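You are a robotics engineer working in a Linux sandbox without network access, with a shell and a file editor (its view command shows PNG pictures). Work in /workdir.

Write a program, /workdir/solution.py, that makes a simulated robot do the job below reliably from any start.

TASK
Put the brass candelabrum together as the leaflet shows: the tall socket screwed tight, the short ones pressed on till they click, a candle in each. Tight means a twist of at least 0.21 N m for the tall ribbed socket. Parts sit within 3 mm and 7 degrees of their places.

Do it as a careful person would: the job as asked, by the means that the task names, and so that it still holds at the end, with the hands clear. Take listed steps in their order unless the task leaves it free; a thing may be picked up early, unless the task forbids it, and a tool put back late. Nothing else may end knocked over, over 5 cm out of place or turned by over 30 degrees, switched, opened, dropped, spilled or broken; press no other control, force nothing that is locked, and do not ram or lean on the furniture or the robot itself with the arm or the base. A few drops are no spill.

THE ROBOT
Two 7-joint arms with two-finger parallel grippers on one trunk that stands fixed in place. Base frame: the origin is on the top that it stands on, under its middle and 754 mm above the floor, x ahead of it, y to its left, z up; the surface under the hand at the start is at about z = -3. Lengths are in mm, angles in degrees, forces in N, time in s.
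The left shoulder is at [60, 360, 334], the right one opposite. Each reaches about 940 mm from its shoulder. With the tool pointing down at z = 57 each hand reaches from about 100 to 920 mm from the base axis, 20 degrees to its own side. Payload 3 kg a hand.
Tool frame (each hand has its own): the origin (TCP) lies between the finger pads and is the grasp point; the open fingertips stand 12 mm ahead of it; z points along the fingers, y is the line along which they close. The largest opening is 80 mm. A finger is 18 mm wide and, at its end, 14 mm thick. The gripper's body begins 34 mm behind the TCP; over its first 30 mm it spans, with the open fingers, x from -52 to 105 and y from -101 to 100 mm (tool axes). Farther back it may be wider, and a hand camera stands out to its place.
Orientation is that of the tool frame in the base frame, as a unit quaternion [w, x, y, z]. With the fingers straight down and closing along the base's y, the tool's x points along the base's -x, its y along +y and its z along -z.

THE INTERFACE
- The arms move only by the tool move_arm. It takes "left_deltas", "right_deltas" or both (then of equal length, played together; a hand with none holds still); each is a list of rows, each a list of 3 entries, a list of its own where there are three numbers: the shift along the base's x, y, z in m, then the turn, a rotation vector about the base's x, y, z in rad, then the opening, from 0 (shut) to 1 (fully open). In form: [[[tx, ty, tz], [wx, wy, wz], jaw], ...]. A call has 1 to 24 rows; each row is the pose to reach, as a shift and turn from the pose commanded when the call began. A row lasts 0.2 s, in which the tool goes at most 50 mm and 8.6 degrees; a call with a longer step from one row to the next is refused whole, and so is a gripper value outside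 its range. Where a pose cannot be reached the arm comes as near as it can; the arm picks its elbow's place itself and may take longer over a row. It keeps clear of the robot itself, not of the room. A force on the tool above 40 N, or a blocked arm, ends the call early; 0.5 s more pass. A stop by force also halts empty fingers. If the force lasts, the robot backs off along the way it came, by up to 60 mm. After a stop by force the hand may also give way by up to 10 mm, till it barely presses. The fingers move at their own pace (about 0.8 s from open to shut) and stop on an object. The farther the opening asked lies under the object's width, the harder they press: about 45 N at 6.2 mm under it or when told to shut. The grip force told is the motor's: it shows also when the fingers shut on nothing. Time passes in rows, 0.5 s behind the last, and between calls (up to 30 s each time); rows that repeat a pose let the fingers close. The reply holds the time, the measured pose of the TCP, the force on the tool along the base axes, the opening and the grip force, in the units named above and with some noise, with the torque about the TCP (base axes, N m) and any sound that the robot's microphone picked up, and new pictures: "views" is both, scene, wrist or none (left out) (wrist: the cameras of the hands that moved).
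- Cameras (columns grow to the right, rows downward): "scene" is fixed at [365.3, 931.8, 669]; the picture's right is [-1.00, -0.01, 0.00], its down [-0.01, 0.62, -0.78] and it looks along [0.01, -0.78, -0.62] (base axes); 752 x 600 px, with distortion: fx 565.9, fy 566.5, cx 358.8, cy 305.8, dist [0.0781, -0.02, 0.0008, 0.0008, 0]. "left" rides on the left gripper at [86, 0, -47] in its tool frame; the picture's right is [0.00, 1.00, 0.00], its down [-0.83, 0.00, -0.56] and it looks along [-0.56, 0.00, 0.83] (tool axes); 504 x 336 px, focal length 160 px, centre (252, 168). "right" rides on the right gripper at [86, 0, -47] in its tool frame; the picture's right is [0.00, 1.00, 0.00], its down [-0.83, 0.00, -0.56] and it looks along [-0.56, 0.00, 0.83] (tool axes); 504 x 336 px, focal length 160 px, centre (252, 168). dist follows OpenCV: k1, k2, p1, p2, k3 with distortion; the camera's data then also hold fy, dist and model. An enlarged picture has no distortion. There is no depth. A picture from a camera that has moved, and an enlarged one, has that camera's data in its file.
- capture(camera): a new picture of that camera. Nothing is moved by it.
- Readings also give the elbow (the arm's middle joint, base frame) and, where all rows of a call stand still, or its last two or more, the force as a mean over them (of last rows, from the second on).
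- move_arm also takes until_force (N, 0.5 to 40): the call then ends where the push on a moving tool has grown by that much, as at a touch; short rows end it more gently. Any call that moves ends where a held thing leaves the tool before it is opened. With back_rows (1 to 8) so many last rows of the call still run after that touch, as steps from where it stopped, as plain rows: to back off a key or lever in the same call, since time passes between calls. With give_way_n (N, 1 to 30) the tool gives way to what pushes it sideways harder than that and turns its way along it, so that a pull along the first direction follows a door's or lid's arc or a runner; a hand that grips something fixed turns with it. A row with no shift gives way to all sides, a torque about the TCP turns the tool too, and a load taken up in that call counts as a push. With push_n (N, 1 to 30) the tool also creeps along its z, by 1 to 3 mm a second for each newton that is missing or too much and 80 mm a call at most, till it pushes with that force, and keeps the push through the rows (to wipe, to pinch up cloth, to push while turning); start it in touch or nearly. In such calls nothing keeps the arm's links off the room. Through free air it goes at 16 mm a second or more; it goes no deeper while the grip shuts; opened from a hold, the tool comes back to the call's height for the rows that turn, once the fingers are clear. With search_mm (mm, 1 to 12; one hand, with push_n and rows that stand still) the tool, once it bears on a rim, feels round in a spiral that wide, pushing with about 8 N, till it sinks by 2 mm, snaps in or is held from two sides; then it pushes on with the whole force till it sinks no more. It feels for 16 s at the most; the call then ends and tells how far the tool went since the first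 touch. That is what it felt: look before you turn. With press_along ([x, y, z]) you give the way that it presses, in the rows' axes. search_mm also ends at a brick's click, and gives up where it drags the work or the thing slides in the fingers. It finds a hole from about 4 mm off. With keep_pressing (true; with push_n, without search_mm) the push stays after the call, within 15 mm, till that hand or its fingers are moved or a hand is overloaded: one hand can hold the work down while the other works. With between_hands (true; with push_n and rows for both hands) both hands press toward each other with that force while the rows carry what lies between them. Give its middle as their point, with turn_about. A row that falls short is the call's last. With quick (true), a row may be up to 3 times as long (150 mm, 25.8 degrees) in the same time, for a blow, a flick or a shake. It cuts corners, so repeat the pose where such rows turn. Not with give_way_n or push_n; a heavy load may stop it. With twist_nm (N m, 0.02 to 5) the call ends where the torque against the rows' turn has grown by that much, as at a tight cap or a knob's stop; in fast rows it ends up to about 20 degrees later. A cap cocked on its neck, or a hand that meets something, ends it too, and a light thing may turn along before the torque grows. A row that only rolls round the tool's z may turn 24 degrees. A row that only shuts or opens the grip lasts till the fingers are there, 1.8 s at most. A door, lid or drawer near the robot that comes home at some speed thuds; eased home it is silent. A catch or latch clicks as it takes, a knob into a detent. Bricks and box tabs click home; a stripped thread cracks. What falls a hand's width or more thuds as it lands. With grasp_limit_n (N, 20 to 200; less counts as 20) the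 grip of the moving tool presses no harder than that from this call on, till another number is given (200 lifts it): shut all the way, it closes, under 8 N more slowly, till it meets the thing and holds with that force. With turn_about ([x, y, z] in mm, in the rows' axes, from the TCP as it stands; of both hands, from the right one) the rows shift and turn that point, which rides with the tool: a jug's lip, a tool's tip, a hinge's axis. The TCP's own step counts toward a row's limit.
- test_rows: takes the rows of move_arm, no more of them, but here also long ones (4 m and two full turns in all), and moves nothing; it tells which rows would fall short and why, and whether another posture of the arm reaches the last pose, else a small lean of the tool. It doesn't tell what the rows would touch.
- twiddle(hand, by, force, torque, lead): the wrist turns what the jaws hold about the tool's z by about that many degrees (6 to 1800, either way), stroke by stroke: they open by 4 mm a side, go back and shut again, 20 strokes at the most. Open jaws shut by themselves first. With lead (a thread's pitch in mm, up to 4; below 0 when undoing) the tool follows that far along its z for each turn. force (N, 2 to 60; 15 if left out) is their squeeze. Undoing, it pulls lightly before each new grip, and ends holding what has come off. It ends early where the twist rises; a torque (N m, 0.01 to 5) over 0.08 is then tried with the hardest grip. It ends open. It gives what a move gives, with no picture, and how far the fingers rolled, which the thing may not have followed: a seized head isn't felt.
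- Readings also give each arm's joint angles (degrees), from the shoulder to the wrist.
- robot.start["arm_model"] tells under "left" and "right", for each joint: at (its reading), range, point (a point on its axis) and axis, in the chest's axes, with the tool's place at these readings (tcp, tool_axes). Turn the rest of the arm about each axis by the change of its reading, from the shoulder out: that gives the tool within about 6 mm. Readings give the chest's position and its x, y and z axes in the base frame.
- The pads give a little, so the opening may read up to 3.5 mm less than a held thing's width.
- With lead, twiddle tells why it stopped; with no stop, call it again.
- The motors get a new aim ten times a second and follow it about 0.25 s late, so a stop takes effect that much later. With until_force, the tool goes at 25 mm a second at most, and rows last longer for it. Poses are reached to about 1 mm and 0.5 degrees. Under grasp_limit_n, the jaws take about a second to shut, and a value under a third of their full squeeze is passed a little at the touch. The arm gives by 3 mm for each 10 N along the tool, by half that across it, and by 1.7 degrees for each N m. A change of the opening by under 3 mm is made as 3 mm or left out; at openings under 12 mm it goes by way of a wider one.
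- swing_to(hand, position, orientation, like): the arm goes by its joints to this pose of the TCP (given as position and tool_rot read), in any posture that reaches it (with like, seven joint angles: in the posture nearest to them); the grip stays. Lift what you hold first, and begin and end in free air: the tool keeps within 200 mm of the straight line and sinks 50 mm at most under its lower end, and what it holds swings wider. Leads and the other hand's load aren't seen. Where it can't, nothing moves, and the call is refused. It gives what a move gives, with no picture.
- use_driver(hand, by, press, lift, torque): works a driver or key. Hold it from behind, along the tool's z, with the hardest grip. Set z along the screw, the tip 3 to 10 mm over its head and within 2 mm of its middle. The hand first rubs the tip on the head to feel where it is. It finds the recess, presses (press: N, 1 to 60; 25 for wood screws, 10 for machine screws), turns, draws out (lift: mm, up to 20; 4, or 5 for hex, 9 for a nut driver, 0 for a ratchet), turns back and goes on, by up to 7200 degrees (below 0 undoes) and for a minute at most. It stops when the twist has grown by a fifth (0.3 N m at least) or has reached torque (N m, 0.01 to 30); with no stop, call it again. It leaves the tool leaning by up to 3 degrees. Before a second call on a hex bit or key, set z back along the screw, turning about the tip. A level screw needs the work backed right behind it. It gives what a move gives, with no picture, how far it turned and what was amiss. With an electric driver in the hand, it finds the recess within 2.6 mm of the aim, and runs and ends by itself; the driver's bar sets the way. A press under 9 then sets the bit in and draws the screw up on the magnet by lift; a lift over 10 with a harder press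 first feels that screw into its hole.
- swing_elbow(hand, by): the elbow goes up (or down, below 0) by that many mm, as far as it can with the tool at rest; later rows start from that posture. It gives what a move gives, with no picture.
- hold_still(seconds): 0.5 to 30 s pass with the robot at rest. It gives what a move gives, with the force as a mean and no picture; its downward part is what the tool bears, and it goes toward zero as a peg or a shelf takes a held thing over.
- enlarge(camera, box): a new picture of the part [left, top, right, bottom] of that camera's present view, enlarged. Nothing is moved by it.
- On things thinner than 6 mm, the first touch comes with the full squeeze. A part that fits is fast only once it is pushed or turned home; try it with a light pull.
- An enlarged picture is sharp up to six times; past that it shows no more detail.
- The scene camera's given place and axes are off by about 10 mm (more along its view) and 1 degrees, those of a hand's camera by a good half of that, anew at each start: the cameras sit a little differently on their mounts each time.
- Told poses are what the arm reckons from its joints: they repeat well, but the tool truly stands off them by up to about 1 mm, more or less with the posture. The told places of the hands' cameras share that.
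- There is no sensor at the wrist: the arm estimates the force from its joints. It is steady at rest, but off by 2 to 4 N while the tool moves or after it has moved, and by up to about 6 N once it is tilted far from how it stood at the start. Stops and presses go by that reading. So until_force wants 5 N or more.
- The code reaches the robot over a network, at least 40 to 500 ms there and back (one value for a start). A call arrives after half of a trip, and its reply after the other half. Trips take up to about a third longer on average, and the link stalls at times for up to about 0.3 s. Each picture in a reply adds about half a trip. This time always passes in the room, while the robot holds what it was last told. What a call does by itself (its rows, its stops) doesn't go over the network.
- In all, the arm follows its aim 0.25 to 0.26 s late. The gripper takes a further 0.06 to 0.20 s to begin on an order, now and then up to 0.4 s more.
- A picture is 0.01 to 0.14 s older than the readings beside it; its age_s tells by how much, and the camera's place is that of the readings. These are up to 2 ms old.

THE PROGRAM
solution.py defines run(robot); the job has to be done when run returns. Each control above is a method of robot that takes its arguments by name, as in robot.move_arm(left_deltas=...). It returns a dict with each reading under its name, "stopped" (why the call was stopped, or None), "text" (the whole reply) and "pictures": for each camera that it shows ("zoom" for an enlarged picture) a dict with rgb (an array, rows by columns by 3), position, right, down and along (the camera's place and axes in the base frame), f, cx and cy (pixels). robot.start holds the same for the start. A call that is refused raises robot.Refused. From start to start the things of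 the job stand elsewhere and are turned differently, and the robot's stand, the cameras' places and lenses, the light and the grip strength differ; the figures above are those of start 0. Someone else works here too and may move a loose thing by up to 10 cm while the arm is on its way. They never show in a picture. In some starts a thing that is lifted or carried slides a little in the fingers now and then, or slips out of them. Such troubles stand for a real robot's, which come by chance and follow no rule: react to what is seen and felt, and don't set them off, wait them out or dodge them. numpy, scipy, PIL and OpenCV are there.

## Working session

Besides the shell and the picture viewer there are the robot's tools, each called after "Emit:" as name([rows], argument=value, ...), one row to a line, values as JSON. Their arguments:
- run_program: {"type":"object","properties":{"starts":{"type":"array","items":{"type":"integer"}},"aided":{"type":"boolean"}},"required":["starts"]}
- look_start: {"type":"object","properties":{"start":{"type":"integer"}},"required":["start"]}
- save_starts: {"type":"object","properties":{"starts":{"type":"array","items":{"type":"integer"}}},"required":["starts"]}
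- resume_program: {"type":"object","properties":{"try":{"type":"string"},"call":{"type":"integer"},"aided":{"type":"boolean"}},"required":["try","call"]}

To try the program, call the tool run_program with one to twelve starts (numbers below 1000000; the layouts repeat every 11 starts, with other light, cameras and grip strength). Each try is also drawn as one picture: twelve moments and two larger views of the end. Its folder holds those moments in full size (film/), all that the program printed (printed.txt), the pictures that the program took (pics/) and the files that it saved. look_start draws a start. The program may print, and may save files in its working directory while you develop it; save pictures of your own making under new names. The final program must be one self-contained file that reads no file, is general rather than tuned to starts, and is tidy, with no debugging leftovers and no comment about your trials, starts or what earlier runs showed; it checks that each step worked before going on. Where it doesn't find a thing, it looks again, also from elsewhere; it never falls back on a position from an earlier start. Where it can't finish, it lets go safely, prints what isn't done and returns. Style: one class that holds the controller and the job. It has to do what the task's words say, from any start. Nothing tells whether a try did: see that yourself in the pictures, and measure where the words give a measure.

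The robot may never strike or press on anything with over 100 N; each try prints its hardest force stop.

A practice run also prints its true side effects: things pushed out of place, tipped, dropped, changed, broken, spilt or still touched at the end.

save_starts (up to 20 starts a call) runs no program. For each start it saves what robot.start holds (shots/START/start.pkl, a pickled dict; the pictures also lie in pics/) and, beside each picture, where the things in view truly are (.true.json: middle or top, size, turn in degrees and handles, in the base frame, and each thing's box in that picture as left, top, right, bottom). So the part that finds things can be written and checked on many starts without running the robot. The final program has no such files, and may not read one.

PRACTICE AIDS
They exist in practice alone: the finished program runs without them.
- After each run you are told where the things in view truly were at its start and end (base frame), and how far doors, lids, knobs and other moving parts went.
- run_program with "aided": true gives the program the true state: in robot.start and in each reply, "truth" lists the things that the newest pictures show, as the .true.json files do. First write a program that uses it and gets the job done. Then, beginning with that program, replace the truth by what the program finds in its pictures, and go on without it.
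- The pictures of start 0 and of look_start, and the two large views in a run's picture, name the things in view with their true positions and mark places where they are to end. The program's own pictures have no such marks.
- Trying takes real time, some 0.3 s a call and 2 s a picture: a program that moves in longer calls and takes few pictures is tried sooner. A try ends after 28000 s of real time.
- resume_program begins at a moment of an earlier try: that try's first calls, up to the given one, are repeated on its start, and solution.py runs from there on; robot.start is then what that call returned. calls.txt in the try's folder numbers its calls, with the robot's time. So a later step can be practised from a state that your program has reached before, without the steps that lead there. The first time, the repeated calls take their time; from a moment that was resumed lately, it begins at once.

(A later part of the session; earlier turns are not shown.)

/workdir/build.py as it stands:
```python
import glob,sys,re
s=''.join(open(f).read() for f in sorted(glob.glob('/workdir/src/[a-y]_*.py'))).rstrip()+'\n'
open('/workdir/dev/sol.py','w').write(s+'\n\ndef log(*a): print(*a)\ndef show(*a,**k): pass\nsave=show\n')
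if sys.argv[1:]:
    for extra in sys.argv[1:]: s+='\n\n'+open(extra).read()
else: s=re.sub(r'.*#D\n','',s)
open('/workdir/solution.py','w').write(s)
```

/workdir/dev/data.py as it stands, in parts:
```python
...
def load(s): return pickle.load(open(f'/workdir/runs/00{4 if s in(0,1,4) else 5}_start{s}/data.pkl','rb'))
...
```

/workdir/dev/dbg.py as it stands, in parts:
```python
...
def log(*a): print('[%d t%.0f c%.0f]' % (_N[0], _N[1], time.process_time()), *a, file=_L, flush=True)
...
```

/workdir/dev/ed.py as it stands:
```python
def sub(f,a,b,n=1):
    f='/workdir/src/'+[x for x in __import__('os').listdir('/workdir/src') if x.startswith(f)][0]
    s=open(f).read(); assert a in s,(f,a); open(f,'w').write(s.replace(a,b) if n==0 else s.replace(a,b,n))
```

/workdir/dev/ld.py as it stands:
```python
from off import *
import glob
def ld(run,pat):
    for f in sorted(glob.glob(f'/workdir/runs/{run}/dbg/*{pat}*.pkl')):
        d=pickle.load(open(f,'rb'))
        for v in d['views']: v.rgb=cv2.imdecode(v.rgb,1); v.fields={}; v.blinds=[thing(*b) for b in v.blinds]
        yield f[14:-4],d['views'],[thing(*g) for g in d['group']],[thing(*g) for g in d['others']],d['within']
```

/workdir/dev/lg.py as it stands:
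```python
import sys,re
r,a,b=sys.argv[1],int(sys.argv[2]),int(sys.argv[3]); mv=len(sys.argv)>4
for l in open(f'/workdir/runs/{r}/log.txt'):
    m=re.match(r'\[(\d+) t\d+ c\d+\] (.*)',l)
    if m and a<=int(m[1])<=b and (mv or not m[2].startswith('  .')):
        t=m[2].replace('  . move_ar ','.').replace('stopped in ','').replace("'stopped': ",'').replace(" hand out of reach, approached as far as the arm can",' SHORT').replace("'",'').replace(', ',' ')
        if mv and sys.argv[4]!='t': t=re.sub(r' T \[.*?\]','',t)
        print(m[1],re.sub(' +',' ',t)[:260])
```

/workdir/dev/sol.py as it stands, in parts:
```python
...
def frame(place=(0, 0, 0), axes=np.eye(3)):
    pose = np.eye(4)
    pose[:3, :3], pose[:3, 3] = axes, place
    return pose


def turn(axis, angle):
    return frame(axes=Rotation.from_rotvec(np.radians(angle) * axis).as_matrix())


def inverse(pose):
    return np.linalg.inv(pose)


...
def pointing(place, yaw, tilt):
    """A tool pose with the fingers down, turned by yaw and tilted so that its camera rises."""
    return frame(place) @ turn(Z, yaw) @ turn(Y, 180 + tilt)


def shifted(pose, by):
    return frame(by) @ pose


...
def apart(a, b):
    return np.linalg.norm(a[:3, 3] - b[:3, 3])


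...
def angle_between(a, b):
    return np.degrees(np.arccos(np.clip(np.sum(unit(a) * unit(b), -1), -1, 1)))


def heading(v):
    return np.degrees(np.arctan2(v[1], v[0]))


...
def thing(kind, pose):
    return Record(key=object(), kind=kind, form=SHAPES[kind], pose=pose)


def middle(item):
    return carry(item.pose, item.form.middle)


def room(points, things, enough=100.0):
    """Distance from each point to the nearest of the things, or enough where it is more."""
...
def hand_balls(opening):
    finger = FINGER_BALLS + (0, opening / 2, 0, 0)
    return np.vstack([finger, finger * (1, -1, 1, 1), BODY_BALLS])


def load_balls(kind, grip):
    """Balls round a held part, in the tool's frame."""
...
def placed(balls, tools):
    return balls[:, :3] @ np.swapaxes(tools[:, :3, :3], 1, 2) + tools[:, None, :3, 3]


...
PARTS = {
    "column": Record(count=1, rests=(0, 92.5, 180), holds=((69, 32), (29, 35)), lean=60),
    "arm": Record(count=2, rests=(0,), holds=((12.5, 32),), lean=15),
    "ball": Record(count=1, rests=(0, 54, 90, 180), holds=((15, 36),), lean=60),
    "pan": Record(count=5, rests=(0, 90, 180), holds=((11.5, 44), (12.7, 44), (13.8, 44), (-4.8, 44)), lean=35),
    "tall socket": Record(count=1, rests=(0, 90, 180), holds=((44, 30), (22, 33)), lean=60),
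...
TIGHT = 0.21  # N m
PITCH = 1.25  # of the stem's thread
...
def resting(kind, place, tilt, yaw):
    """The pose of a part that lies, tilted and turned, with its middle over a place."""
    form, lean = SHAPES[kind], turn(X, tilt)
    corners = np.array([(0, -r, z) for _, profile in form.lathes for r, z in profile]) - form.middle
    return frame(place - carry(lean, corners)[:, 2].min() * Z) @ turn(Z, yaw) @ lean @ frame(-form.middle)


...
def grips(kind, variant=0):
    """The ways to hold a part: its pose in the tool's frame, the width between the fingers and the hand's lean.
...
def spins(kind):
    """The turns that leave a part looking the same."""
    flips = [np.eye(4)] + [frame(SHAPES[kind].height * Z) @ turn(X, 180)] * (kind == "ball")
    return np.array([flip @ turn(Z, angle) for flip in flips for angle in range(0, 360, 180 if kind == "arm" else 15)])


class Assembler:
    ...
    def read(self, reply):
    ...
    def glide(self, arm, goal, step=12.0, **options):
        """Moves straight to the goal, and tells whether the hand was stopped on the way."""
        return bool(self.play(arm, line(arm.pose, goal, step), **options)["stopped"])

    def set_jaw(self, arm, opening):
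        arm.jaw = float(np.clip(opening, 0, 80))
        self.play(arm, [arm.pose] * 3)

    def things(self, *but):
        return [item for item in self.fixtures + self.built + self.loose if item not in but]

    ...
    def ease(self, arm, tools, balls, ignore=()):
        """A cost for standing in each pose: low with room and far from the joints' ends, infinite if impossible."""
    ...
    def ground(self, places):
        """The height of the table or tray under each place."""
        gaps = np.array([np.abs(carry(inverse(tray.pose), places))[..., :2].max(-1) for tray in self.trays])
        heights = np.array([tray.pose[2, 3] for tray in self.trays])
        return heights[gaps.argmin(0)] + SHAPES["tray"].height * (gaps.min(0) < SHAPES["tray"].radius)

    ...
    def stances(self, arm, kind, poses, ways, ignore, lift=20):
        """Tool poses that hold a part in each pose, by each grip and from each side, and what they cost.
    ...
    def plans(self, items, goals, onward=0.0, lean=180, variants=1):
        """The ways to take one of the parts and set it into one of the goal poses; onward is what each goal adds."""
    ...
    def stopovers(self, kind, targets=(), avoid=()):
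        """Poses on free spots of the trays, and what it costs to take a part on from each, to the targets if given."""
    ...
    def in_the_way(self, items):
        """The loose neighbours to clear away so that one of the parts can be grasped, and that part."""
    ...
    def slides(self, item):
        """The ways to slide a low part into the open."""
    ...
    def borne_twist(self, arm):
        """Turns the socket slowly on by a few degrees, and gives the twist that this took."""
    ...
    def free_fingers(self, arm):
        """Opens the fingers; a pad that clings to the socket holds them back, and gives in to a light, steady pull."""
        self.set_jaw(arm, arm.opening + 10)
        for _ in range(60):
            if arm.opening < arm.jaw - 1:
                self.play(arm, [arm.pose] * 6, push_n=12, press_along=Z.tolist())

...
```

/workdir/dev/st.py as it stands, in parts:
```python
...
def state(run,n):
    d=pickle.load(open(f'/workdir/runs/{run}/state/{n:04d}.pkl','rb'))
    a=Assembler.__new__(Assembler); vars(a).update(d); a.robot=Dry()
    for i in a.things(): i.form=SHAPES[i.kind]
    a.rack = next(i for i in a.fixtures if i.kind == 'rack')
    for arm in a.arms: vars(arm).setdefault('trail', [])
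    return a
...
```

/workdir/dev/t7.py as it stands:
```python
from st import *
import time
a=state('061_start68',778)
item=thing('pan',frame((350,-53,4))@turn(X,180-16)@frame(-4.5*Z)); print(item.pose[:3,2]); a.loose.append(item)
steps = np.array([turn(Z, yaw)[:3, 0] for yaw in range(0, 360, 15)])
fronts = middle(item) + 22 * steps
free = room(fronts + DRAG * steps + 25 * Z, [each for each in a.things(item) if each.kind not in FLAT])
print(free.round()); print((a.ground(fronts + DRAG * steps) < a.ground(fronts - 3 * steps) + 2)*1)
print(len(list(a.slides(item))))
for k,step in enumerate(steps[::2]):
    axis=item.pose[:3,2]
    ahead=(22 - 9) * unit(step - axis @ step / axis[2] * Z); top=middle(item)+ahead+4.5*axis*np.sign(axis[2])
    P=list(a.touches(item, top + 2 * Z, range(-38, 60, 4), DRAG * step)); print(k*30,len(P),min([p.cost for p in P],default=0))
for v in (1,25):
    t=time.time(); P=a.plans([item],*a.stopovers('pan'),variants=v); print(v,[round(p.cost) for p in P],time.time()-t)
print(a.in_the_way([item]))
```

Emit:
resume_program(try="061_start72", call=704, aided=true)

```text
start 72: the program ran to its end; ended at 1299 s after 64 calls; force stops 0; side effects: none; picture: runs/064_start72/film.png
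truly, at the start (base frame, mm): candelabrum foot middle [230.0, 119.0, 82.0], turned -118.0 degrees; tall column middle [125.0, 484.0, 29.0], turned 107.0 degrees; brass ball middle [261.0, 482.0, 19.0], turned -38.0 degrees; curved arm middle [397.0, 391.0, 19.0], turned -89.0 degrees; curved arm middle [335.0, 391.0, 19.0], turned -89.0 degrees; drip pan middle [267.0, 415.0, 9.0], turned -89.0 degrees; short candle middle [397.0, -75.0, 54.0], turned -89.0 degrees; drip pan middle [268.0, 340.0, 9.0], turned -89.0 degrees; short candle middle [398.0, -127.0, 54.0], turned -89.0 degrees; drip pan middle [197.0, 379.0, 9.0], turned -89.0 degrees; short candle middle [398.0, -179.0, 54.0], turned -89.0 degrees; drip pan middle [174.0, 292.0, 9.0], turned -154.0 degrees; short candle middle [399.0, -231.0, 54.0], turned -89.0 degrees; drip pan middle [207.0, -91.0, 9.0], turned -89.0 degrees; short candle middle [400.0, -283.0, 54.0], turned -89.0 degrees; tall ribbed socket middle [268.0, -110.0, 21.0], turned 121.0 degrees
truly, at the end (base frame, mm): candelabrum foot middle [229.0, 119.0, 82.0], turned -117.0 degrees; tall column middle [230.0, 119.0, 59.0], turned 20.0 degrees; brass ball middle [230.0, 119.0, 141.0], turned -141.0 degrees; curved arm middle [229.0, 119.0, 125.0], turned -117.0 degrees; curved arm middle [229.0, 119.0, 109.0], turned -27.0 degrees; drip pan middle [274.0, 208.0, 131.0], turned -41.0 degrees; short candle middle [397.0, -75.0, 54.0], turned -89.0 degrees; drip pan middle [229.0, 119.0, 161.0], turned -42.0 degrees; short candle middle [398.0, -127.0, 54.0], turned -89.0 degrees; drip pan middle [184.0, 30.0, 131.0], turned 109.0 degrees; short candle middle [398.0, -179.0, 54.0], turned -89.0 degrees; drip pan middle [318.0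, 74.0, 115.0], turned 0.0 degrees; short candle middle [399.0, -231.0, 54.0], turned -89.0 degrees; drip pan middle [140.0, 164.0, 115.0], turned -146.0 degrees; short candle middle [400.0, -283.0, 54.0], turned -89.0 degrees; tall ribbed socket middle [229.0, 119.0, 187.0], turned -3.0 degrees
55 39.2 39.2 True
20.2
```

```bash
cd /workdir && python3 dev/lg.py 061_start73 508 525 t | cut -c1-250; python3 dev/lg.py 061_start73 549 562 t | cut -c1-200;  python3 dev/lg.py 061_start73 562 720 | grep -v identify | cut -c1-160; grep -h twists runs/06[1]*/log.txt
```

```text
508 .r 1 [249.9 137.6 245.5] F [-1.6 -1.1 1.0] T [0.04 -0.12 -0.09] o 38.1 0.0 [ 25 5 44 128 -4 49 33] 
509 .r 9 {until_force: 8} [249.8 138.3 211.7] F [-1.0 0.6 1.4] T [-0.2 -0.02 -0.07] o 38.1 0.0 [ 26 9 43 129 -9 44 36] 
510  . twiddle r 0 {by: 540 force: 12 torque: 0.252 lead: 1.25} [249.7 137.9 209.4] F [0.1 -1.2 0.7] T [0.1 0.02 -0.14] o 45.5 0.1 [ 34 9 36 129 -7 44 35] {fingers rolled: 540.0 strokes: 4}
511 .r 1 [249.6 137.8 209.5] F [0.0 -1.9 0.3] T [0.16 0.03 -0.17] o 45.5 0.1 [ 34 8 36 129 -7 44 35] 
512  . twiddle r 0 {by: 540 force: 12 torque: 0.252 lead: 1.25} [249.8 138.2 206.8] F [-1.4 -1.0 -0.7] T [-0.06 -0.13 -0.05] o 45.1 0.1 [ 37 9 32 129 -7 44 35] {fingers rolled: 540.0 strokes: 4}
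513 .r 1 [249.9 137.9 208.8] F [-1.4 -0.4 -0.5] T [-0.08 -0.12 -0.09] o 45.1 0.1 [ 37 8 32 129 -7 44 35] 
514  . twiddle r 0 {by: 540 force: 12 torque: 0.252 lead: 1.25} [255.1 136.8 207.8] F [10.5 -2.3 -1.7] T [-0.11 -0.03 -0.08] o 42.9 0.1 [ 34 9 35 129 -7 44 -2] {the twist at the wrist rose to the torque asked for fingers rolled: 371.0 strokes: 4}
515 .r 3 [249.2 138.9 209.6] F [11.3 -2.3 -0.4] T [0.09 -0.04 -0.17] o 42.9 0.0 [ 34 9 35 129 -7 44 -1] 
516 .r 3 [248.7 138.6 207.6] F [10.1 -0.7 -0.8] T [-0.03 0.03 -0.15] o 28.9 32.0 [ 34 9 35 129 -7 44 -1] 
517 .r 3 [248.6 137.6 207.7] F [8.8 -4.7 -0.6] T [0.03 -0.01 0.05] o 28.9 32.0 [ 34 9 35 130 -7 44 -1] 
518 .r 3 [247.8 137.0 207.6] F [6.2 -7.3 0.2] T [0.33 0.11 -0.01] o 28.9 32.4 [ 34 8 35 130 -7 44 0] 
519 .r 3 [246.7 136.8 207.7] F [3.6 -10.1 0.1] T [0.32 0.06 -0.03] o 28.9 31.9 [ 35 8 35 130 -7 44 2] 
520 .r 3 [245.6 136.9 208.0] F [-1.0 -11.8 0.6] T [0.31 0.02 -0.02] o 28.9 32.0 [ 35 8 35 130 -7 44 3] 
521 .r 3 [244.9 136.3 207.5] F [-1.4 -11.2 0.9] T [0.02 0.12 0.08] o 28.9 31.8 [ 35 8 35 130 -6 44 3] 
522 .r 3 [244.1 136.7 207.8] F [-3.7 -10.9 0.1] T [0.32 0.05 0.04] o 28.9 32.6 [ 35 8 35 130 -7 44 4] 
523 .r 3 [248.0 134.7 207.5] F [6.2 -4.7 0.0] T [-0.05 -0.04 -0.11] o 37.4 0.0 [ 35 8 35 130 -6 43 3] 
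524 .r 6 {push_n: 12 press_along: [0.0 0.0 1.0]} [247.0 134.1 207.7] F [5.3 -2.1 -11.8] T [0.11 -0.22 -0.21] o 37.7 0.0 [ 35 8 35 130 -6 43 4] 
525 .r 6 {push_n: 12 press_along: [0.0 0.0 1.0]} [247.0 134.1 207.7] F [5.2 -2.2 -11.8] T [0.1 -0.21 -0.21] o 37.7 0.1 [ 35 8 35 130 -6 43 4] 
549 .r 6 {push_n: 12 press_along: [0.0 0.0 1.0]} [246.5 133.6 207.6] F [4.6 -0.2 -12.9] T [-0.17 -0.24 -0.16] o 37.7 0.0 [ 35 8 35 130 -7 44 5] 
550 .r 6 {push_n: 12 press_along: [0.0 0.0 1.0]} [246.5 133.6 207.6] F [4.2 -1.1 -10.5] T [-0.18 -0.21 -0.17] o 37.7 0.0 [ 35 8 35 130 -7 44 5] 
551 .r 6 {push_n: 12 press_along: [0.0 0.0 1.0]} [244.2 136.1 213.2] F [-0.3 -0.9 -0.7] T [0.0 0.04 -0.22] o 38.9 0.1 [ 35 8 35 130 -6 44 4] 
551 twists [-0.15 0.05 -0.01 -0.03 -0.02 0.08 0.04] -0.22
552  . twiddle r 0 {by: 540 force: 12 torque: 0.252 lead: 1.25} [243.2 136.8 212.5] F [-2.3 -2.1 -1.4] T [0.16 -0.28 -0.22] o 45.5 0.1 [ 36 8 34 130 -6 44 10] {the twist at the wrist rose to the torqu
553 .r 4 [250.2 137.9 208.6] F [-1.9 -2.6 -1.3] T [0.08 -0.18 -0.11] o 45.5 0.1 [ 35 9 34 129 -7 44 10] 
554 .r 3 [245.5 140.5 208.8] F [-10.7 4.8 -0.9] T [0.01 -0.14 -0.08] o 29.2 32.6 [ 36 9 34 129 -7 44 10] 
555 .r 3 [246.4 141.1 208.8] F [-7.7 7.0 -2.5] T [-0.04 -0.1 -0.08] o 29.2 32.7 [ 36 9 34 129 -7 44 11] 
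556 .r 3 [247.4 141.1 208.8] F [-4.4 8.7 -1.6] T [-0.07 -0.09 -0.03] o 29.2 32.0 [ 36 9 34 129 -7 44 12] 
557 .r 3 [249.2 140.5 209.0] F [0.3 10.3 -1.8] T [-0.25 -0.05 -0.11] o 29.2 31.9 [ 36 9 34 129 -7 44 13] 
558 .r 3 [249.9 140.7 208.7] F [1.9 8.7 -1.6] T [-0.26 -0.09 0.04] o 29.2 31.5 [ 36 9 34 129 -7 44 14] 
559 .r 3 [250.0 140.7 208.7] F [1.0 7.6 -1.3] T [-0.2 -0.07 0.16] o 29.2 31.7 [ 36 9 34 129 -7 44 15] 
560 .r 3 [250.1 140.7 208.7] F [1.3 7.5 -1.4] T [-0.21 0.03 0.15] o 29.2 32.0 [ 36 9 34 129 -7 44 15] 
561 .r 3 [250.1 140.7 208.7] F [-0.4 -0.5 -1.4] T [-0.11 0.0 -0.18] o 39.2 0.1 [ 36 9 34 129 -8 44 15] 
561 twists [-0.08 -0.08 -0.03 -0.11 0.04 0.16 0.15] -0.18
562 .r 1 [250.1 140.7 208.7] F [-0.4 -0.6 -1.3] T [-0.11 0.0 -0.18] o 39.2 0.0 [ 36 9 34 129 -8 44 15] 
563 check tall socket 0.81 [-2.4 -2.4 -0.38 0.08 -0.01 -0. ]
585 pegs [-1.34 -1.25 -0.53 -0. 0. -4.93]
585 pegs [-2.05 -2.02 -0.02 0. -0. -4.68]
585 ===== pan
585 plan pan right 11.7 [224.94 364.01 21.04] z [-0.55 0.15 -0.82] x [-0.79 0.21 0.57] lean 35 to [154.77 105.64 110.65] [0. 0. 1.]
593 refit [-0.06 0.04 -0.2 0.04 0.03 0. ]
597 bring 3.3 [153.95 104.39 127.06] [ 0.38 0.43 -0.82] [0.54 0.62 0.58]
611 grip [0.86 0.82 0.81] [-0.27 0.09 -0.1 -0.02 -0.3 -0.01]
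611 aim 0.24 [-2.52 -1.49 0.38]
611 aim 0.28 [-1.84 -2.05 0.43]
611 TROUBLE the place for the pan is not where it was
611 ===== trouble
637 foot 0.38 [-2.21 -2.6 -1. ]
638 bring 5.9 [ 164.3 -139.02 21.55] [ 0.15 -0.56 -0.82] [ 0.21 -0.79 0.58]
644 grip [0.91 0.88 0.88] [-0.99 0.07 0.4 -0.01 -0.35 -0. ]
646 down [ 0.2 0.37 -0.85 0.31 -0.11 -0.13]
662 check pan 0.20 [ 1.87 1.71 17.55 -1.32 -2.47 -0. ]
671 check pan 0.24 [-0.05 0.28 8.95 -2.89 1.86 -0. ]
680 check pan 0.17 [-0.08 0.22 0.15 -2.63 -1.45 0.04]
707 ===== pan
707 plan pan left 10.6 [ 165.46 -141.18 21.58] z [-0.3 0.3 -0.91] x [ 0.64 -0.64 -0.42] lean 25 to [150.1 111.4 109.64] [0. 0. 1.]
712 refit [-0.02 0.62 0.09 -0.04 -0.03 -0. ]
714 TROUBLE the hand met something on its way
714 ===== trouble
[458 t767 c176] twists [0.04 0.35 0.27 0.21 0.21 0.41 0.44] -0.07
[380 t772 c141] twists [-0.02  0.32  0.44  0.43  0.47  0.49  0.53] 0.07
[665 t1115 c254] twists [0.13 0.4  0.6  0.78 0.66 0.6  0.74] 0.23
[466 t813 c157] twists [-0.04  0.36  0.41  0.48  0.47  0.45  0.45] -0.06
[389 t753 c187] twists [0.   0.41 0.33 0.37 0.38 0.4  0.38] -0.09
[348 t732 c135] twists [-0.16  0.09  0.17  0.27  0.2   0.2   0.32] -0.01
[388 t646 c169] twists [0.14 0.33 0.46 0.48 0.48 0.54 0.58] 0.09
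[422 t773 c170] twists [0.01 0.3  0.33 0.3  0.18 0.33 0.32] 0.02
[551 t885 c160] twists [-0.15  0.05 -0.01 -0.03 -0.02  0.08  0.04] -0.22
[561 t910 c161] twists [-0.08 -0.08 -0.03 -0.11  0.04  0.16  0.15] -0.18
[399 t740 c160] twists [-0.21  0.08  0.23  0.21  0.26  0.29  0.41] -0.13
[586 t1006 c216] twists [-0.08  0.33  0.44  0.4   0.41  0.41  0.55] -0.03
[377 t781 c155] twists [0.23 0.45 0.49 0.46 0.46 0.45 0.45] 0.15
```

```bash
cd /workdir/dev && python3 - <<'E'
from ed import sub
sub('e_', """LEANS = [0] + [side * lean for side in (1, -1) for lean in (15, 25, 35, 45, 52, 60, 75, 90, 105, 120, 135)]""",
"""LEANS = [0, 180] + [side * lean for side in (1, -1) for lean in (15, 25, 35, 45, 52, *range(60, 180, 15))]""")
sub('e_', """    The variants are turned and shifted a little, for narrow spots.
""", """    The variants are turned and shifted a little, for narrow spots. Pads set square on a socket can cling to it.
""")
sub('e_', """        ways.append(Record(pose=inverse(tool), width=width, lean=abs(lean), skew=False, cost=rank / 2 + abs(lean) / 40))
""", """        cost = rank / 2 + abs(lean) / 40 + 8 * (abs(lean) > 140) + 8 * ("socket" in kind and lean % 90 == 0)
        ways.append(Record(pose=inverse(tool), width=width, lean=abs(lean), skew=False, cost=cost))
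""")
sub('e_', """cost=5 if yaw else 3))""", """cost=5 if yaw else 3 if tilt else 11))""")
sub('j_', """                poses += [resting(kind, spot, tilt, yaw) for tilt in PARTS[kind].rests if tilt == 0 or 80 < tilt < 100
                          for yaw in range(0, 360, 45 if tilt else 360)]""", """                poses += [resting(kind, spot, tilt, yaw) for tilt in PARTS[kind].rests if tilt % 90 < 10
                          for yaw in range(0, 360, 45 if tilt % 180 else 360)]""")
sub('j_', """                for w in usable:
                    costs = setting[w] + onward
""", """                for w in usable:
                    costs = setting[w] + onward + [apart(item.pose, goal) / 150 for goal in goals]
""")
sub('i_', """else [24] * astride)):""", """else [24, 162] * astride)):""")
sub('k_', """        plan = next(filter(self.reach, self.plans([item], seat.targets, lean=0)), None)
        if not plan:
            raise RuntimeError("the tall socket cannot be reached on its seat")
        arm, hold, seat.caught = plan.arm, plan.arm.pose[:3, 3] - 3 * Z, True
        for _ in range(10):
            reply = self.read(self.robot.twiddle(hand=arm.name, by=540, force=12, torque=1.2 * TIGHT, lead=PITCH))
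            arm.jaw = arm.opening
            self.glide(arm, pointing(hold, heading(-arm.pose[:3, 0]), 0), 2)
            twist = self.borne_twist(arm) if reply["stopped"] else 0
            if twist > 1.1 * TIGHT:
""", """        for _ in range(4):
            plan = next(filter(self.reach, self.plans([item], seat.targets, lean=0)), None)
            if not plan:
                raise RuntimeError("the tall socket cannot be reached on its seat")
            arm, hold, seat.caught = plan.arm, plan.arm.pose[:3, 3] - 3 * Z, True
            for _ in range(6):
                reply = self.read(self.robot.twiddle(hand=arm.name, by=540, force=12, torque=1.2 * TIGHT, lead=PITCH))
                arm.jaw = arm.opening
                self.glide(arm, pointing(hold, heading(-arm.pose[:3, 0]), 0), 2)
                if reply["stopped"]:
                    break
            item.pose[2, 3] = seat.pose[2, 3]
            twist = self.borne_twist(arm)
            self.free_fingers(arm, 20)
            if twist > 1.1 * TIGHT:
""")
sub('k_', """        self.free_fingers(arm)
        log(""", """        self.set_jaw(arm, arm.opening + 10)
        self.free_fingers(arm)
        log(""")
sub('k_', """    def free_fingers(self, arm):
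        \"\"\"Opens the fingers; a pad that clings to the socket holds them back, and gives in to a light, steady pull.\"\"\"
        self.set_jaw(arm, arm.opening + 10)
        for _ in range(60):
            if arm.opening < arm.jaw - 1:
""", """    def free_fingers(self, arm, rise=-np.inf):
        \"\"\"Pulls lightly till the fingers are fully open and have risen so far: a pad can cling to the socket.\"\"\"
        height = arm.pose[2, 3] + rise
        for _ in range(200):
            if arm.opening < arm.jaw - 1 or arm.pose[2, 3] < height:
""")
sub('k_', """for yaw in (0, -2, 2, -4, 4)]""", """for yaw in sorted(range(-12, 13, 2), key=abs)]""")
E
cd .. && python3 build.py dev/dbg.py && cd dev && sed -i '/^for k,step/,/P=list/d' t7.py && python3 t7.py; grep -h "plan " ../runs/061*/log.txt | awk '{for(i=1;i<=NF;i++) if($i=="left"||$i=="right"){print int($(i+1))}}' | sort -n | uniq -c | awk '{printf "%s:%s ",$2,$1}'
```

```text
[ 0.   -0.28 -0.96]
[20. 35. 48. 59. 51. 39. 30. 26. 24. 24. 26. 32. 42. 54. 44. 37. 37. 42. 29. 15.  3.  2.  2.  6.]
[1 1 1 1 1 1 1 1 1 1 1 1 1 0 0 1 1 1 1 1 1 1 0 1]
0
1 [] 19.117748022079468
25 [] 23.82482624053955
([], None)
1:23 2:43 3:19 4:13 5:17 6:24 7:17 8:32 9:48 10:48 11:27 12:22 13:8 14:3 15:5 16:8 17:5 18:9 19:13 20:4 21:5 22:12 23:11 24:7 25:8 26:13 27:7 28:3 29:2 30:6 32:1 35:1 
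```

```bash
cd /workdir/dev && cat > t7.py <<'E'
from st import *
import time
a=state('061_start68',778)
item=thing('pan',frame((350,-53,4))@turn(X,180-16)@frame(-4.5*Z)); a.loose.append(item)
ways=[w for v in range(8) for w in grips('pan',v)]
print(sorted(set(w.lean for w in ways)))
tools=(item.pose@spins('pan'))[:,None]@inverse(np.array([w.pose for w in ways]))
tools=tools.reshape(-1,4,4); tools=tools[angle_between(tools[:,:3,2],-Z)<66]
B=hand_balls(52); T=a.things(item)
def table(tools,B):
    return np.array([(room(placed(B,tools),[t],60)-B[:,3]).min(1) for t in T]).T
G=table(tools,B)
for i in np.argsort(-G.min(1))[:8]:
    print(tools[i][:3,3].round(),tools[i][:3,2].round(2),tools[i][:3,0].round(2),[(T[j].kind,round(G[i,j],1)) for j in np.argsort(G[i])[:4]])
print()
fixed=[j for j,t in enumerate(T) if t not in a.loose]
for i in np.argsort(-G[:,fixed].min(1))[:8]:
    print(tools[i][:3,3].round(),tools[i][:3,2].round(2),tools[i][:3,0].round(2),[(T[j].kind,round(G[i,j],1)) for j in np.argsort(G[i])[:4]])
E
python3 t7.py
```

```text
[0, 15, 25, 35, 45, 52, 60, 75, 90, 105, 120, 135, 150, 165, 180]
[350. -49.  12.] [ 0.    0.15 -0.99] [-0.   -0.99 -0.15] [('pan', np.float64(-2.0)), ('pan', np.float64(-0.8)), ('candle', np.float64(0.6)), ('post', np.float64(4.0))]
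[355. -52.  19.] [-0.4   0.05 -0.92] [ 0.7  -0.63 -0.34] [('pan', np.float64(-2.9)), ('candle', np.float64(-1.5)), ('post', np.float64(4.0)), ('arm base', np.float64(4.0))]
[351. -55.  19.] [-0.07  0.23 -0.97] [ 0.13 -0.96 -0.24] [('candle', np.float64(-3.2)), ('candle', np.float64(-2.7)), ('tray', np.float64(3.9)), ('post', np.float64(4.0))]
[348. -51.  16.] [ 0.68  0.44 -0.59] [0.34 0.52 0.78] [('short socket', np.float64(-3.3)), ('tray', np.float64(-2.9)), ('candle', np.float64(-0.8)), ('foot', np.float64(-0.7))]
[350. -50.  16.] [-0.45  0.02 -0.89] [ 0.73 -0.56 -0.39] [('pan', np.float64(-3.8)), ('candle', np.float64(-0.9)), ('table', np.float64(0.9)), ('rack', np.float64(2.2))]
[350. -53.  18.] [ 0.01  0.16 -0.99] [-0.03 -0.99 -0.16] [('candle', np.float64(-4.0)), ('pan', np.float64(0.4)), ('pan', np.float64(0.8)), ('arm', np.float64(2.6))]
[351. -50.  16.] [-0.43  0.   -0.9 ] [ 0.75 -0.55 -0.36] [('pan', np.float64(-4.1)), ('table', np.float64(0.4)), ('candle', np.float64(1.0)), ('arm', np.float64(3.8))]
[354. -51.  18.] [-0.48 -0.   -0.88] [ 0.76 -0.51 -0.41] [('candle', np.float64(-4.5)), ('pan', np.float64(-3.8)), ('table', np.float64(2.7)), ('post', np.float64(4.0))]

[352. -54.  19.] [-0.2   0.2  -0.96] [ 0.34 -0.9  -0.26] [('candle', np.float64(-16.0)), ('candle', np.float64(-4.0)), ('post', np.float64(4.0)), ('arm base', np.float64(4.0))]
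[351. -53.  19.] [-0.17  0.26 -0.95] [ 0.27 -0.92 -0.29] [('candle', np.float64(-20.2)), ('candle', np.float64(-4.9)), ('post', np.float64(4.0)), ('arm base', np.float64(4.0))]
[350. -50.  16.] [ 0.01  0.27 -0.96] [-0.01 -0.96 -0.27] [('candle', np.float64(-10.6)), ('post', np.float64(4.0)), ('arm guard', np.float64(4.0)), ('arm base', np.float64(4.0))]
[351. -55.  19.] [-0.07  0.23 -0.97] [ 0.13 -0.96 -0.24] [('candle', np.float64(-3.2)), ('candle', np.float64(-2.7)), ('tray', np.float64(3.9)), ('post', np.float64(4.0))]
[350. -53.  19.] [-0.03  0.28 -0.96] [ 0.05 -0.96 -0.28] [('candle', np.float64(-10.0)), ('tray', np.float64(3.1)), ('arm guard', np.float64(4.0)), ('post', np.float64(4.0))]
[350. -51.  16.] [-0.    0.24 -0.97] [ 0.   -0.97 -0.24] [('candle', np.float64(-8.7)), ('tray', np.float64(2.9)), ('arm guard', np.float64(4.0)), ('post', np.float64(4.0))]
[350. -54.  18.] [ 0.02  0.41 -0.91] [-0.02 -0.91 -0.41] [('candle', np.float64(-26.1)), ('rack', np.float64(2.8)), ('tray', np.float64(3.9)), ('post', np.float64(4.0))]
[350. -49.  12.] [ 0.    0.4  -0.92] [-0.   -0.92 -0.4 ] [('candle', np.float64(-21.5)), ('rack', np.float64(2.4)), ('arm guard', np.float64(4.0)), ('post', np.float64(4.0))]
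```

```bash
cd /workdir/dev && python3 - <<'E'
from ed import sub
sub('j_', """            ways = grips(item.kind)
            tools, cost = (part[0] for part in self.stances(arm, item.kind, [item.pose], ways, self.loose))
            for w, s in np.argwhere(np.isfinite(cost)):
""", """            ways = [way for variant in range(VARIANTS) for way in grips(item.kind, variant)]
            tools, cost = (part[0] for part in self.stances(arm, item.kind, [item.pose], ways, self.loose))
            for w, s in np.argwhere(cost < np.sort(cost, None)[:200][-1]):
""")
sub('k_', "for variants in (1, 25):", "for variants in (1, VARIANTS):")
sub('e_', "TRIES = 8\n", "TRIES = 8\nVARIANTS = 25  # of each grip, for narrow spots\n")
E
cd .. && python3 build.py dev/dbg.py && cd dev && cat > t7.py <<'E'
from st import *
import time
a=state('061_start68',778)
item=thing('pan',frame((350,-53,4))@turn(X,180-16)@frame(-4.5*Z)); a.loose.append(item)
for k in range(4):
    t=time.time(); o,_=a.in_the_way([item]); print([(i.kind,middle(i).round()) for i in o],time.time()-t)
    if not o: break
    t=time.time(); P=a.plans(o,*a.stopovers(o[0].kind,avoid=[middle(item)]),variants=5); print([round(p.cost) for p in P],P[0].goals[0][:3,3],P[0].goals[0][:3,2],time.time()-t)
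    P[0].item.pose=P[0].goals[0]
    t=time.time(); P=a.plans([item],*a.stopovers('pan'),variants=25); print([(round(p.cost),p.way.lean) for p in P],time.time()-t, len(list(a.slides(item))))
    if P: break
E
python3 t7.py
```

```text
[('candle', array([401., -99.,  53.]))] 7.42892861366272
[9, 9, 9, 9, 9, 9, 9, 9, 9, 9, 9, 9] [437.06 259.03   2.83] [0. 0. 1.] 10.105079174041748
[(31, 135), (31, 135), (31, 135), (31, 135), (31, 135), (31, 135), (32, 135), (32, 135), (32, 135), (32, 135), (32, 135), (32, 135)] 25.802069902420044 0
```

```bash
cd /workdir/dev && python3 - <<'E'
from ed import sub
sub('k_', "if plan.cost < 16)", "if plan.cost < 18)")
sub('k_', "if plan.cost >= 16]", "if plan.cost >= 18]")
E
cd .. && python3 build.py dev/dbg.py && cd dev && cat > t8.py <<'E'
from st import *
import time,sys
rng=np.random.default_rng(int(sys.argv[1])); T0=time.time()
runs=['061_start%d'%s for s in (59,66,69,70,71,73,74,75,76)]+['059_start%d'%s for s in (56,57,61)]
def graspable(a,item):
    for V in (1,25):
        ways=[w for v in range(V) for w in grips(item.kind,v)]
        for arm in a.arms:
            if np.isfinite(a.stances(arm,item.kind,[item.pose],ways,[item])[1]).any(): return V
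while time.time()-T0<500:
    run=runs[rng.integers(len(runs))]; kind=['pan','short socket','candle'][rng.choice(3,p=(.45,.35,.2))]
    ns=[int(l[1:].split()[0]) for l in open(f'/workdir/runs/{run}/log.txt') if l.rstrip().endswith('===== '+kind)]
    n=ns[rng.integers(len(ns))]; a=state(run,n)
    items=[i for i in a.loose if i.kind==kind]
    if not items: continue
    item=items[0]
    while True:
        p=a.foot.pose[:3,3]+rng.normal(size=3)*(130,170,0); p[2]=a.ground(p)
        tilt={'pan':rng.choice([0,180]),'short socket':rng.choice([90,90,90,90,0,180]),'candle':90}[kind]
        item.pose=resting(kind,p,tilt,rng.uniform(0,360))
        B=load_balls(kind,item.pose)
        if (room(B[:,:3],[t for t in a.things(item) if t.kind not in('table','arm guard')])>B[:,3]/1.3-1).all(): break
    acts=[]
    for k in range(5):
        g=graspable(a,item)
        if g: acts.append('g%d'%g); break
        o,_=a.in_the_way([item])
        if o:
            acts.append('clear '+o[0].kind+('' if graspable(a,o[0]) else '(no)'))
            if graspable(a,o[0]): a.loose.remove(o[0]); continue
        S=list(a.slides(item))
        if S: item.pose=shifted(item.pose,S[0].step); acts.append('drag'); continue
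        break
    ok=acts and acts[-1][0]=='g'
    print('ok' if ok else 'FAIL',run,n,kind,tilt,p.round(),'rel',(p-a.foot.pose[:3,3]).round()[:2],acts,flush=True)
    if not ok: pickle.dump((run,n,kind,resting(kind,p,tilt,heading(item.pose[:3,0]))),open('/tmp/fail_%s_%d.pkl'%(sys.argv[1],int(time.time()-T0)),'wb'))
E
(OPENBLAS_NUM_THREADS=1 python3 t8.py 1 > /tmp/m1.txt 2>&1 &); OPENBLAS_NUM_THREADS=1 python3 t8.py 2 > /tmp/m2.txt 2>&1; sleep 15; cat /tmp/m[12].txt | wc -l; cat /tmp/m[12].txt | grep -v "\['g1'\]\|\['g25'\]"
```

```text
469
FAIL 061_start70 682 short socket 90 [176. 207.  -3.] rel [-63. 102.] []
FAIL 061_start70 489 pan 180 [116.  89.  -2.] rel [-123.  -17.] []
ok 059_start56 924 pan 0 [313.  17.  -4.] rel [ 95. -85.] ['drag', 'g1']
FAIL 061_start76 494 pan 0 [106. 269.  -7.] rel [-155.  150.] []
ok 061_start75 890 short socket 90 [363. 266.  -3.] rel [-16. 114.] ['drag', 'g1']
ok 059_start61 945 candle 90 [257.  18.  -2.] rel [  27. -101.] ['drag', 'g25']
FAIL 061_start71 787 short socket 90 [464.  23.  -9.] rel [ 98. -55.] []
ok 061_start69 279 pan 0 [329. -12.  -9.] rel [  32. -127.] ['clear candle', 'clear tall socket', 'g25']
FAIL 059_start56 924 pan 180 [136. 159.  -5.] rel [-81.  57.] []
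ok 059_start57 1140 candle 90 [  7. 136. -10.] rel [-219.  143.] ['drag', 'g25']
FAIL 061_start66 1070 candle 90 [451.  21.  -5.] rel [ 74. -83.] []
ok 061_start75 1483 candle 90 [307.  72.  -3.] rel [-72. -81.] ['drag', 'g25']
FAIL 061_start74 591 short socket 180 [117.  15.  -9.] rel [-147.  -94.] []
FAIL 061_start76 1132 candle 90 [230. 206.  -7.] rel [-31.  87.] ['drag', 'drag', 'drag', 'drag', 'drag']
FAIL 059_start57 1104 short socket 90 [315. -65. -10.] rel [ 90. -58.] []
ok 061_start76 645 short socket 90 [-93. -61.  -7.] rel [-355. -180.] ['drag', 'g1']
FAIL 061_start76 1099 candle 90 [69. 40. -7.] rel [-193.  -79.] []
FAIL 061_start74 461 pan 0 [79. 22. -9.] rel [-184.  -87.] []
ok 059_start61 550 short socket 90 [345.  77.  -2.] rel [115. -41.] ['drag', 'g1']
FAIL 061_start69 279 pan 180 [333.  17.  -9.] rel [ 36. -98.] []
ok 061_start71 514 pan 180 [407. -26.  -9.] rel [  41. -104.] ['clear candle', 'g25']
FAIL 059_start57 555 pan 0 [-62. -53. -10.] rel [-287.  -46.] []
FAIL 061_start69 552 short socket 180 [210.  81.  -9.] rel [-87. -34.] []
ok 061_start74 288 pan 0 [ 285. -110.    1.] rel [  22. -220.] ['clear short socket', 'g1']
ok 061_start66 1037 candle 90 [408. -58.  -5.] rel [  31. -162.] ['drag', 'drag', 'drag', 'drag', 'g25']
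FAIL 059_start61 635 short socket 90 [178. 215.  -3.] rel [-52.  97.] []
FAIL 061_start73 417 pan 0 [83. 71. -5.] rel [-166.  -68.] []
ok 059_start56 1576 candle 90 [ 310. -143.    6.] rel [  92. -245.] ['clear candle', 'g25']
FAIL 059_start56 1221 short socket 180 [110.  80.  -4.] rel [-108.  -22.] []
FAIL 061_start66 967 candle 90 [ 451. -143.   -5.] rel [  74. -247.] ['drag', 'drag', 'drag', 'drag', 'drag']
ok 061_start73 707 pan 0 [172. 311.   5.] rel [-75. 175.] ['drag', 'g1']
ok 059_start56 833 pan 180 [318.  13.  -4.] rel [100. -90.] ['drag', 'g1']
FAIL 061_start66 442 pan 180 [ 723. -218.   -5.] rel [ 346. -323.] []
ok 061_start59 544 pan 0 [160. -55.  -5.] rel [-80. -61.] ['drag', 'g1']
ok 061_start74 461 pan 180 [343.  49.  -9.] rel [ 80. -61.] ['clear candle', 'g25']
FAIL 061_start70 263 pan 0 [234.   1.  -2.] rel [  -5. -104.] []
FAIL 061_start59 1408 candle 90 [129. -61.  -5.] rel [-110.  -66.] []
FAIL 061_start70 617 short socket 90 [97. 69. -2.] rel [-141.  -36.] []
FAIL 061_start76 457 pan 180 [165. 179.  -7.] rel [-97.  60.] []
FAIL 061_start70 526 pan 180 [189. 235.  -3.] rel [-49. 130.] ['drag']
FAIL 061_start76 724 short socket 180 [145. 262.  -7.] rel [-116.  143.] []
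FAIL 061_start73 1211 short socket 180 [151. 217.  -5.] rel [-96.  81.] []
FAIL 061_start76 1132 candle 90 [125. 284.  -7.] rel [-136.  165.] []
ok 061_start74 658 short socket 90 [187. 268.  -9.] rel [-76. 158.] ['drag', 'drag', 'g1']
ok 061_start70 453 pan 0 [162.  25.  -2.] rel [-76. -80.] ['drag', 'g1']
ok 061_start66 508 pan 180 [316. -26.  -5.] rel [ -61. -130.] ['clear candle', 'g25']
ok 061_start66 895 candle 90 [527. 118.  -5.] rel [150.  13.] ['drag', 'g25']
FAIL 059_start61 945 candle 90 [ 85. 128.  -3.] rel [-145.   10.] []
FAIL 061_start76 582 short socket 90 [350.  57.  -7.] rel [ 89. -62.] ['drag', 'drag', 'drag', 'drag', 'drag']
FAIL 061_start69 1031 candle 90 [137. 262.  -8.] rel [-160.  147.] ['drag']
ok 059_start61 464 pan 180 [ 53. 127.  -3.] rel [-177.    9.] ['drag', 'g25']
ok 061_start70 489 pan 180 [ 92. -14.  -2.] rel [-147. -120.] ['drag', 'g1']
FAIL 059_start61 424 pan 180 [115. 120.  -3.] rel [-115.    1.] []
FAIL 061_start71 408 pan 0 [446.  14.  -9.] rel [ 80. -64.] []
FAIL 059_start56 891 pan 0 [172.   9.  -4.] rel [-46. -94.] []
FAIL 059_start61 871 candle 90 [131. 214.  -3.] rel [-99.  95.] []
FAIL 061_start70 526 pan 180 [176. 191.  -3.] rel [-62.  86.] []
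FAIL 061_start69 517 pan 0 [83. 63. -9.] rel [-214.  -51.] []
ok 061_start69 851 candle 90 [438.  28.  -9.] rel [141. -87.] ['drag', 'g25']
FAIL 059_start56 1724 candle 90 [124.  13.  -4.] rel [-94. -89.] []
ok 061_start69 279 pan 180 [231. 229.  -8.] rel [-66. 114.] ['clear pan', 'g1']
ok 061_start71 980 candle 90 [252.  85.  -9.] rel [-114.    6.] ['drag', 'g25']
ok 061_start75 1516 candle 90 [361.  30.  -3.] rel [ -18. -123.] ['drag', 'drag', 'drag', 'g1']
FAIL 061_start59 1408 candle 90 [189. -69.  -5.] rel [-51. -75.] []
FAIL 061_start75 807 pan 0 [446.  56.  -3.] rel [ 67. -96.] []
FAIL 059_start57 1312 candle 90 [100. -63. -10.] rel [-126.  -55.] []
FAIL 059_start56 1759 candle 90 [106. 136.  -4.] rel [-112.   34.] []
FAIL 061_start76 1132 candle 90 [145. 116.  -7.] rel [-116.   -3.] []
ok 061_start69 925 candle 90 [139.  11.  -9.] rel [-158. -104.] ['drag', 'g25']
ok 061_start71 1017 candle 90 [582. 110.  -9.] rel [216.  32.] ['drag', 'drag', 'g1']
ok 061_start59 511 pan 180 [103. -15.  -5.] rel [-136.  -21.] ['drag', 'g25']
ok 061_start73 1211 short socket 90 [259. 225.  -5.] rel [11. 90.] ['drag', 'g1']
ok 061_start59 941 short socket 0 [ 260. -102.   -5.] rel [  21. -108.] ['drag', 'g1']
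ok 061_start59 1582 candle 90 [227. 179.   5.] rel [-12. 173.] ['drag', 'g25']
ok 061_start74 501 pan 0 [380. 102.  -9.] rel [117.  -7.] ['drag', 'g1']
ok 061_start76 1132 candle 90 [225. 290.   3.] rel [-36. 171.] ['drag', 'drag', 'drag', 'g25']
ok 061_start69 995 candle 90 [441. 228.  -8.] rel [144. 113.] ['drag', 'g1']
FAIL 061_start73 1012 short socket 90 [250.  41.  -5.] rel [  3. -95.] []
ok 061_start69 1031 candle 90 [367. 204.  -8.] rel [70. 89.] ['drag', 'g25']
FAIL 061_start73 1400 candle 90 [329. 200.  -5.] rel [82. 65.] []
ok 061_start59 1546 candle 90 [102.  89.  -5.] rel [-138.   84.] ['drag', 'drag', 'drag', 'g25']
FAIL 061_start74 1814 candle 90 [188. 193.  -9.] rel [-75.  84.] []
FAIL 061_start76 802 short socket 90 [332.  46.  -7.] rel [ 71. -73.] []
```

```bash
cd /workdir/dev && cat > t9.py <<'E'
from st import *
import time,sys
for f in sorted(glob.glob('/tmp/fail_*.pkl'))[int(sys.argv[1])::2]:
    run,n,kind,pose=pickle.load(open(f,'rb')); a=state(run,n)
    item=[i for i in a.loose if i.kind==kind][0]; item.pose=pose
    axis=pose[:3,2]; lying=abs(axis[2])<.2; length,height=item.form.half[[2,1] if lying else [1,2]]
    top=middle(item)+(height+2)*Z
    pts=[top+s*axis*(length-8) for s in (-1,0,1)] if lying else [top+(length-5)*turn(Z,y)[:3,0] for y in range(0,360,45)]
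    out=[]
    for rolls in ((0,),(-30,-15,15,30)):
        R=[]
        for p in pts:
            tools=np.array([pointing(p,yaw,tilt)@turn(X,r)@frame((9*np.sign(tilt),14*np.sign(r)*-1,-12)) for yaw in range(0,360,15) for tilt in range(-38,66,6) for r in rolls])
            R.append(sum(int(np.isfinite(a.ease(arm,tools,hand_balls(0),[item])+a.ease(arm,tools@frame(-25*Z),hand_balls(0),[item])).sum()) for arm in a.arms))
        out.append(R)
    print(f[10:-4],kind,round(axis[2]),middle(item).round()[:2],(middle(item)-a.foot.pose[:3,3]).round()[:2],out,flush=True)
E
(OPENBLAS_NUM_THREADS=1 python3 t9.py 0 > /tmp/m1.txt 2>&1 &); OPENBLAS_NUM_THREADS=1 python3 t9.py 1 > /tmp/m2.txt 2>&1; sleep 15; cat /tmp/m[12].txt
```

```text
1_125 pan -1 [136. 159.] [-81.  57.] [[0, 0, 0, 0, 0, 0, 0, 0], [0, 0, 0, 0, 0, 0, 0, 0]]
1_149 short socket -1 [117.  15.] [-147.  -94.] [[18, 12, 6, 18, 16, 21, 13, 15], [55, 27, 25, 27, 41, 70, 89, 69]]
1_17 pan -1 [116.  89.] [-123.  -17.] [[0, 0, 0, 0, 0, 0, 0, 0], [0, 0, 0, 1, 2, 1, 0, 0]]
1_185 candle 0 [69. 40.] [-193.  -79.] [[4, 0, 0], [16, 0, 0]]
1_228 pan -1 [333.  17.] [ 36. -98.] [[0, 0, 0, 0, 0, 0, 0, 0], [19, 12, 2, 0, 8, 14, 10, 2]]
1_269 short socket -1 [210.  81.] [-87. -34.] [[5, 5, 4, 5, 6, 7, 9, 7], [30, 19, 23, 28, 38, 45, 43, 33]]
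1_331 pan 1 [83. 71.] [-166.  -68.] [[4, 0, 0, 1, 0, 0, 2, 4], [9, 5, 7, 5, 2, 1, 2, 8]]
1_369 candle 0 [ 451. -143.] [  74. -247.] [[64, 72, 40], [213, 230, 141]]
1_470 pan 1 [234.   1.] [  -5. -104.] [[0, 0, 0, 0, 3, 5, 0, 0], [15, 2, 8, 14, 24, 52, 63, 32]]
1_481 short socket 0 [97. 69.] [-141.  -36.] [[0, 0, 0], [0, 0, 0]]
1_51 pan 1 [106. 269.] [-155.  150.] [[0, 0, 0, 0, 0, 0, 0, 0], [0, 0, 0, 0, 0, 0, 0, 0]]
1_6 short socket 0 [176. 207.] [-63. 102.] [[0, 0, 1], [1, 7, 7]]
2_13 short socket -1 [151. 217.] [-96.  81.] [[0, 0, 0, 0, 0, 0, 0, 0], [1, 0, 0, 0, 1, 0, 0, 0]]
2_140 candle 0 [137. 262.] [-160.  147.] [[0, 1, 1], [0, 2, 0]]
2_193 pan -1 [115. 120.] [-115.    1.] [[0, 0, 0, 1, 1, 0, 0, 0], [0, 0, 0, 4, 3, 4, 1, 0]]
2_234 pan 1 [172.   9.] [-46. -94.] [[4, 0, 0, 0, 0, 1, 11, 13], [39, 9, 3, 5, 9, 31, 62, 45]]
2_248 pan -1 [176. 191.] [-62.  86.] [[0, 0, 0, 0, 0, 0, 0, 0], [2, 3, 2, 0, 0, 2, 0, 3]]
2_280 candle 0 [124.  13.] [-94. -89.] [[0, 0, 34], [0, 18, 125]]
2_347 pan 1 [446.  56.] [ 67. -96.] [[0, 0, 0, 0, 0, 0, 1, 1], [4, 0, 0, 8, 14, 16, 26, 14]]
2_357 candle 0 [106. 136.] [-112.   34.] [[0, 0, 3], [0, 0, 13]]
2_458 short socket 0 [250.  41.] [  3. -95.] [[0, 0, 2], [4, 15, 19]]
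1_133 candle 0 [451.  21.] [ 74. -83.] [[46, 24, 1], [158, 65, 7]]
1_165 candle 0 [230. 206.] [-31.  87.] [[0, 3, 14], [1, 16, 54]]
1_175 short socket 0 [315. -65.] [ 90. -58.] [[0, 0, 1], [20, 13, 23]]
1_200 pan 1 [79. 22.] [-184.  -87.] [[0, 0, 0, 0, 0, 0, 0, 0], [0, 0, 0, 0, 0, 0, 0, 0]]
1_261 pan 1 [-62. -53.] [-287.  -46.] [[0, 0, 0, 0, 0, 3, 2, 0], [1, 0, 0, 0, 0, 7, 7, 5]]
1_312 short socket 0 [178. 215.] [-52.  97.] [[0, 0, 0], [6, 4, 0]]
1_351 short socket -1 [110.  80.] [-108.  -22.] [[0, 0, 0, 0, 0, 0, 0, 0], [0, 0, 0, 2, 0, 2, 2, 1]]
1_403 pan -1 [ 723. -218.] [ 346. -323.] [[0, 0, 0, 0, 0, 0, 0, 0], [0, 0, 0, 0, 0, 0, 0, 0]]
1_474 candle 0 [129. -61.] [-110.  -66.] [[15, 1, 0], [90, 15, 0]]
1_496 pan -1 [165. 179.] [-97.  60.] [[0, 0, 0, 0, 2, 1, 0, 0], [0, 1, 2, 2, 6, 2, 1, 0]]
1_516 pan -1 [189. 235.] [-49. 130.] [[13, 15, 10, 4, 1, 2, 2, 8], [26, 33, 20, 6, 7, 4, 8, 15]]
1_76 short socket 0 [464.  23.] [ 98. -55.] [[0, 0, 0], [0, 0, 0]]
2_133 short socket 0 [350.  57.] [ 89. -62.] [[39, 36, 36], [88, 96, 101]]
2_16 candle 0 [125. 284.] [-136.  165.] [[0, 0, 0], [0, 0, 0]]
2_213 pan 1 [446.  14.] [ 80. -64.] [[0, 0, 0, 0, 0, 0, 0, 0], [0, 0, 0, 0, 0, 0, 0, 0]]
2_238 candle 0 [131. 214.] [-99.  95.] [[0, 0, 0], [0, 0, 0]]
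2_271 pan 1 [83. 63.] [-214.  -51.] [[0, 2, 7, 7, 2, 0, 0, 2], [24, 46, 50, 36, 26, 16, 8, 11]]
2_320 candle 0 [189. -69.] [-51. -75.] [[0, 3, 4], [0, 10, 16]]
2_352 candle 0 [100. -63.] [-126.  -55.] [[3, 1, 0], [15, 4, 0]]
2_362 candle 0 [145. 116.] [-116.   -3.] [[1, 1, 0], [6, 10, 3]]
2_471 candle 0 [329. 200.] [82. 65.] [[3, 31, 62], [49, 106, 202]]
2_498 short socket 0 [332.  46.] [ 71. -73.] [[0, 0, 0], [0, 0, 6]]
2_79 candle 0 [ 85. 128.] [-145.   10.] [[3, 1, 0], [21, 4, 0]]
```

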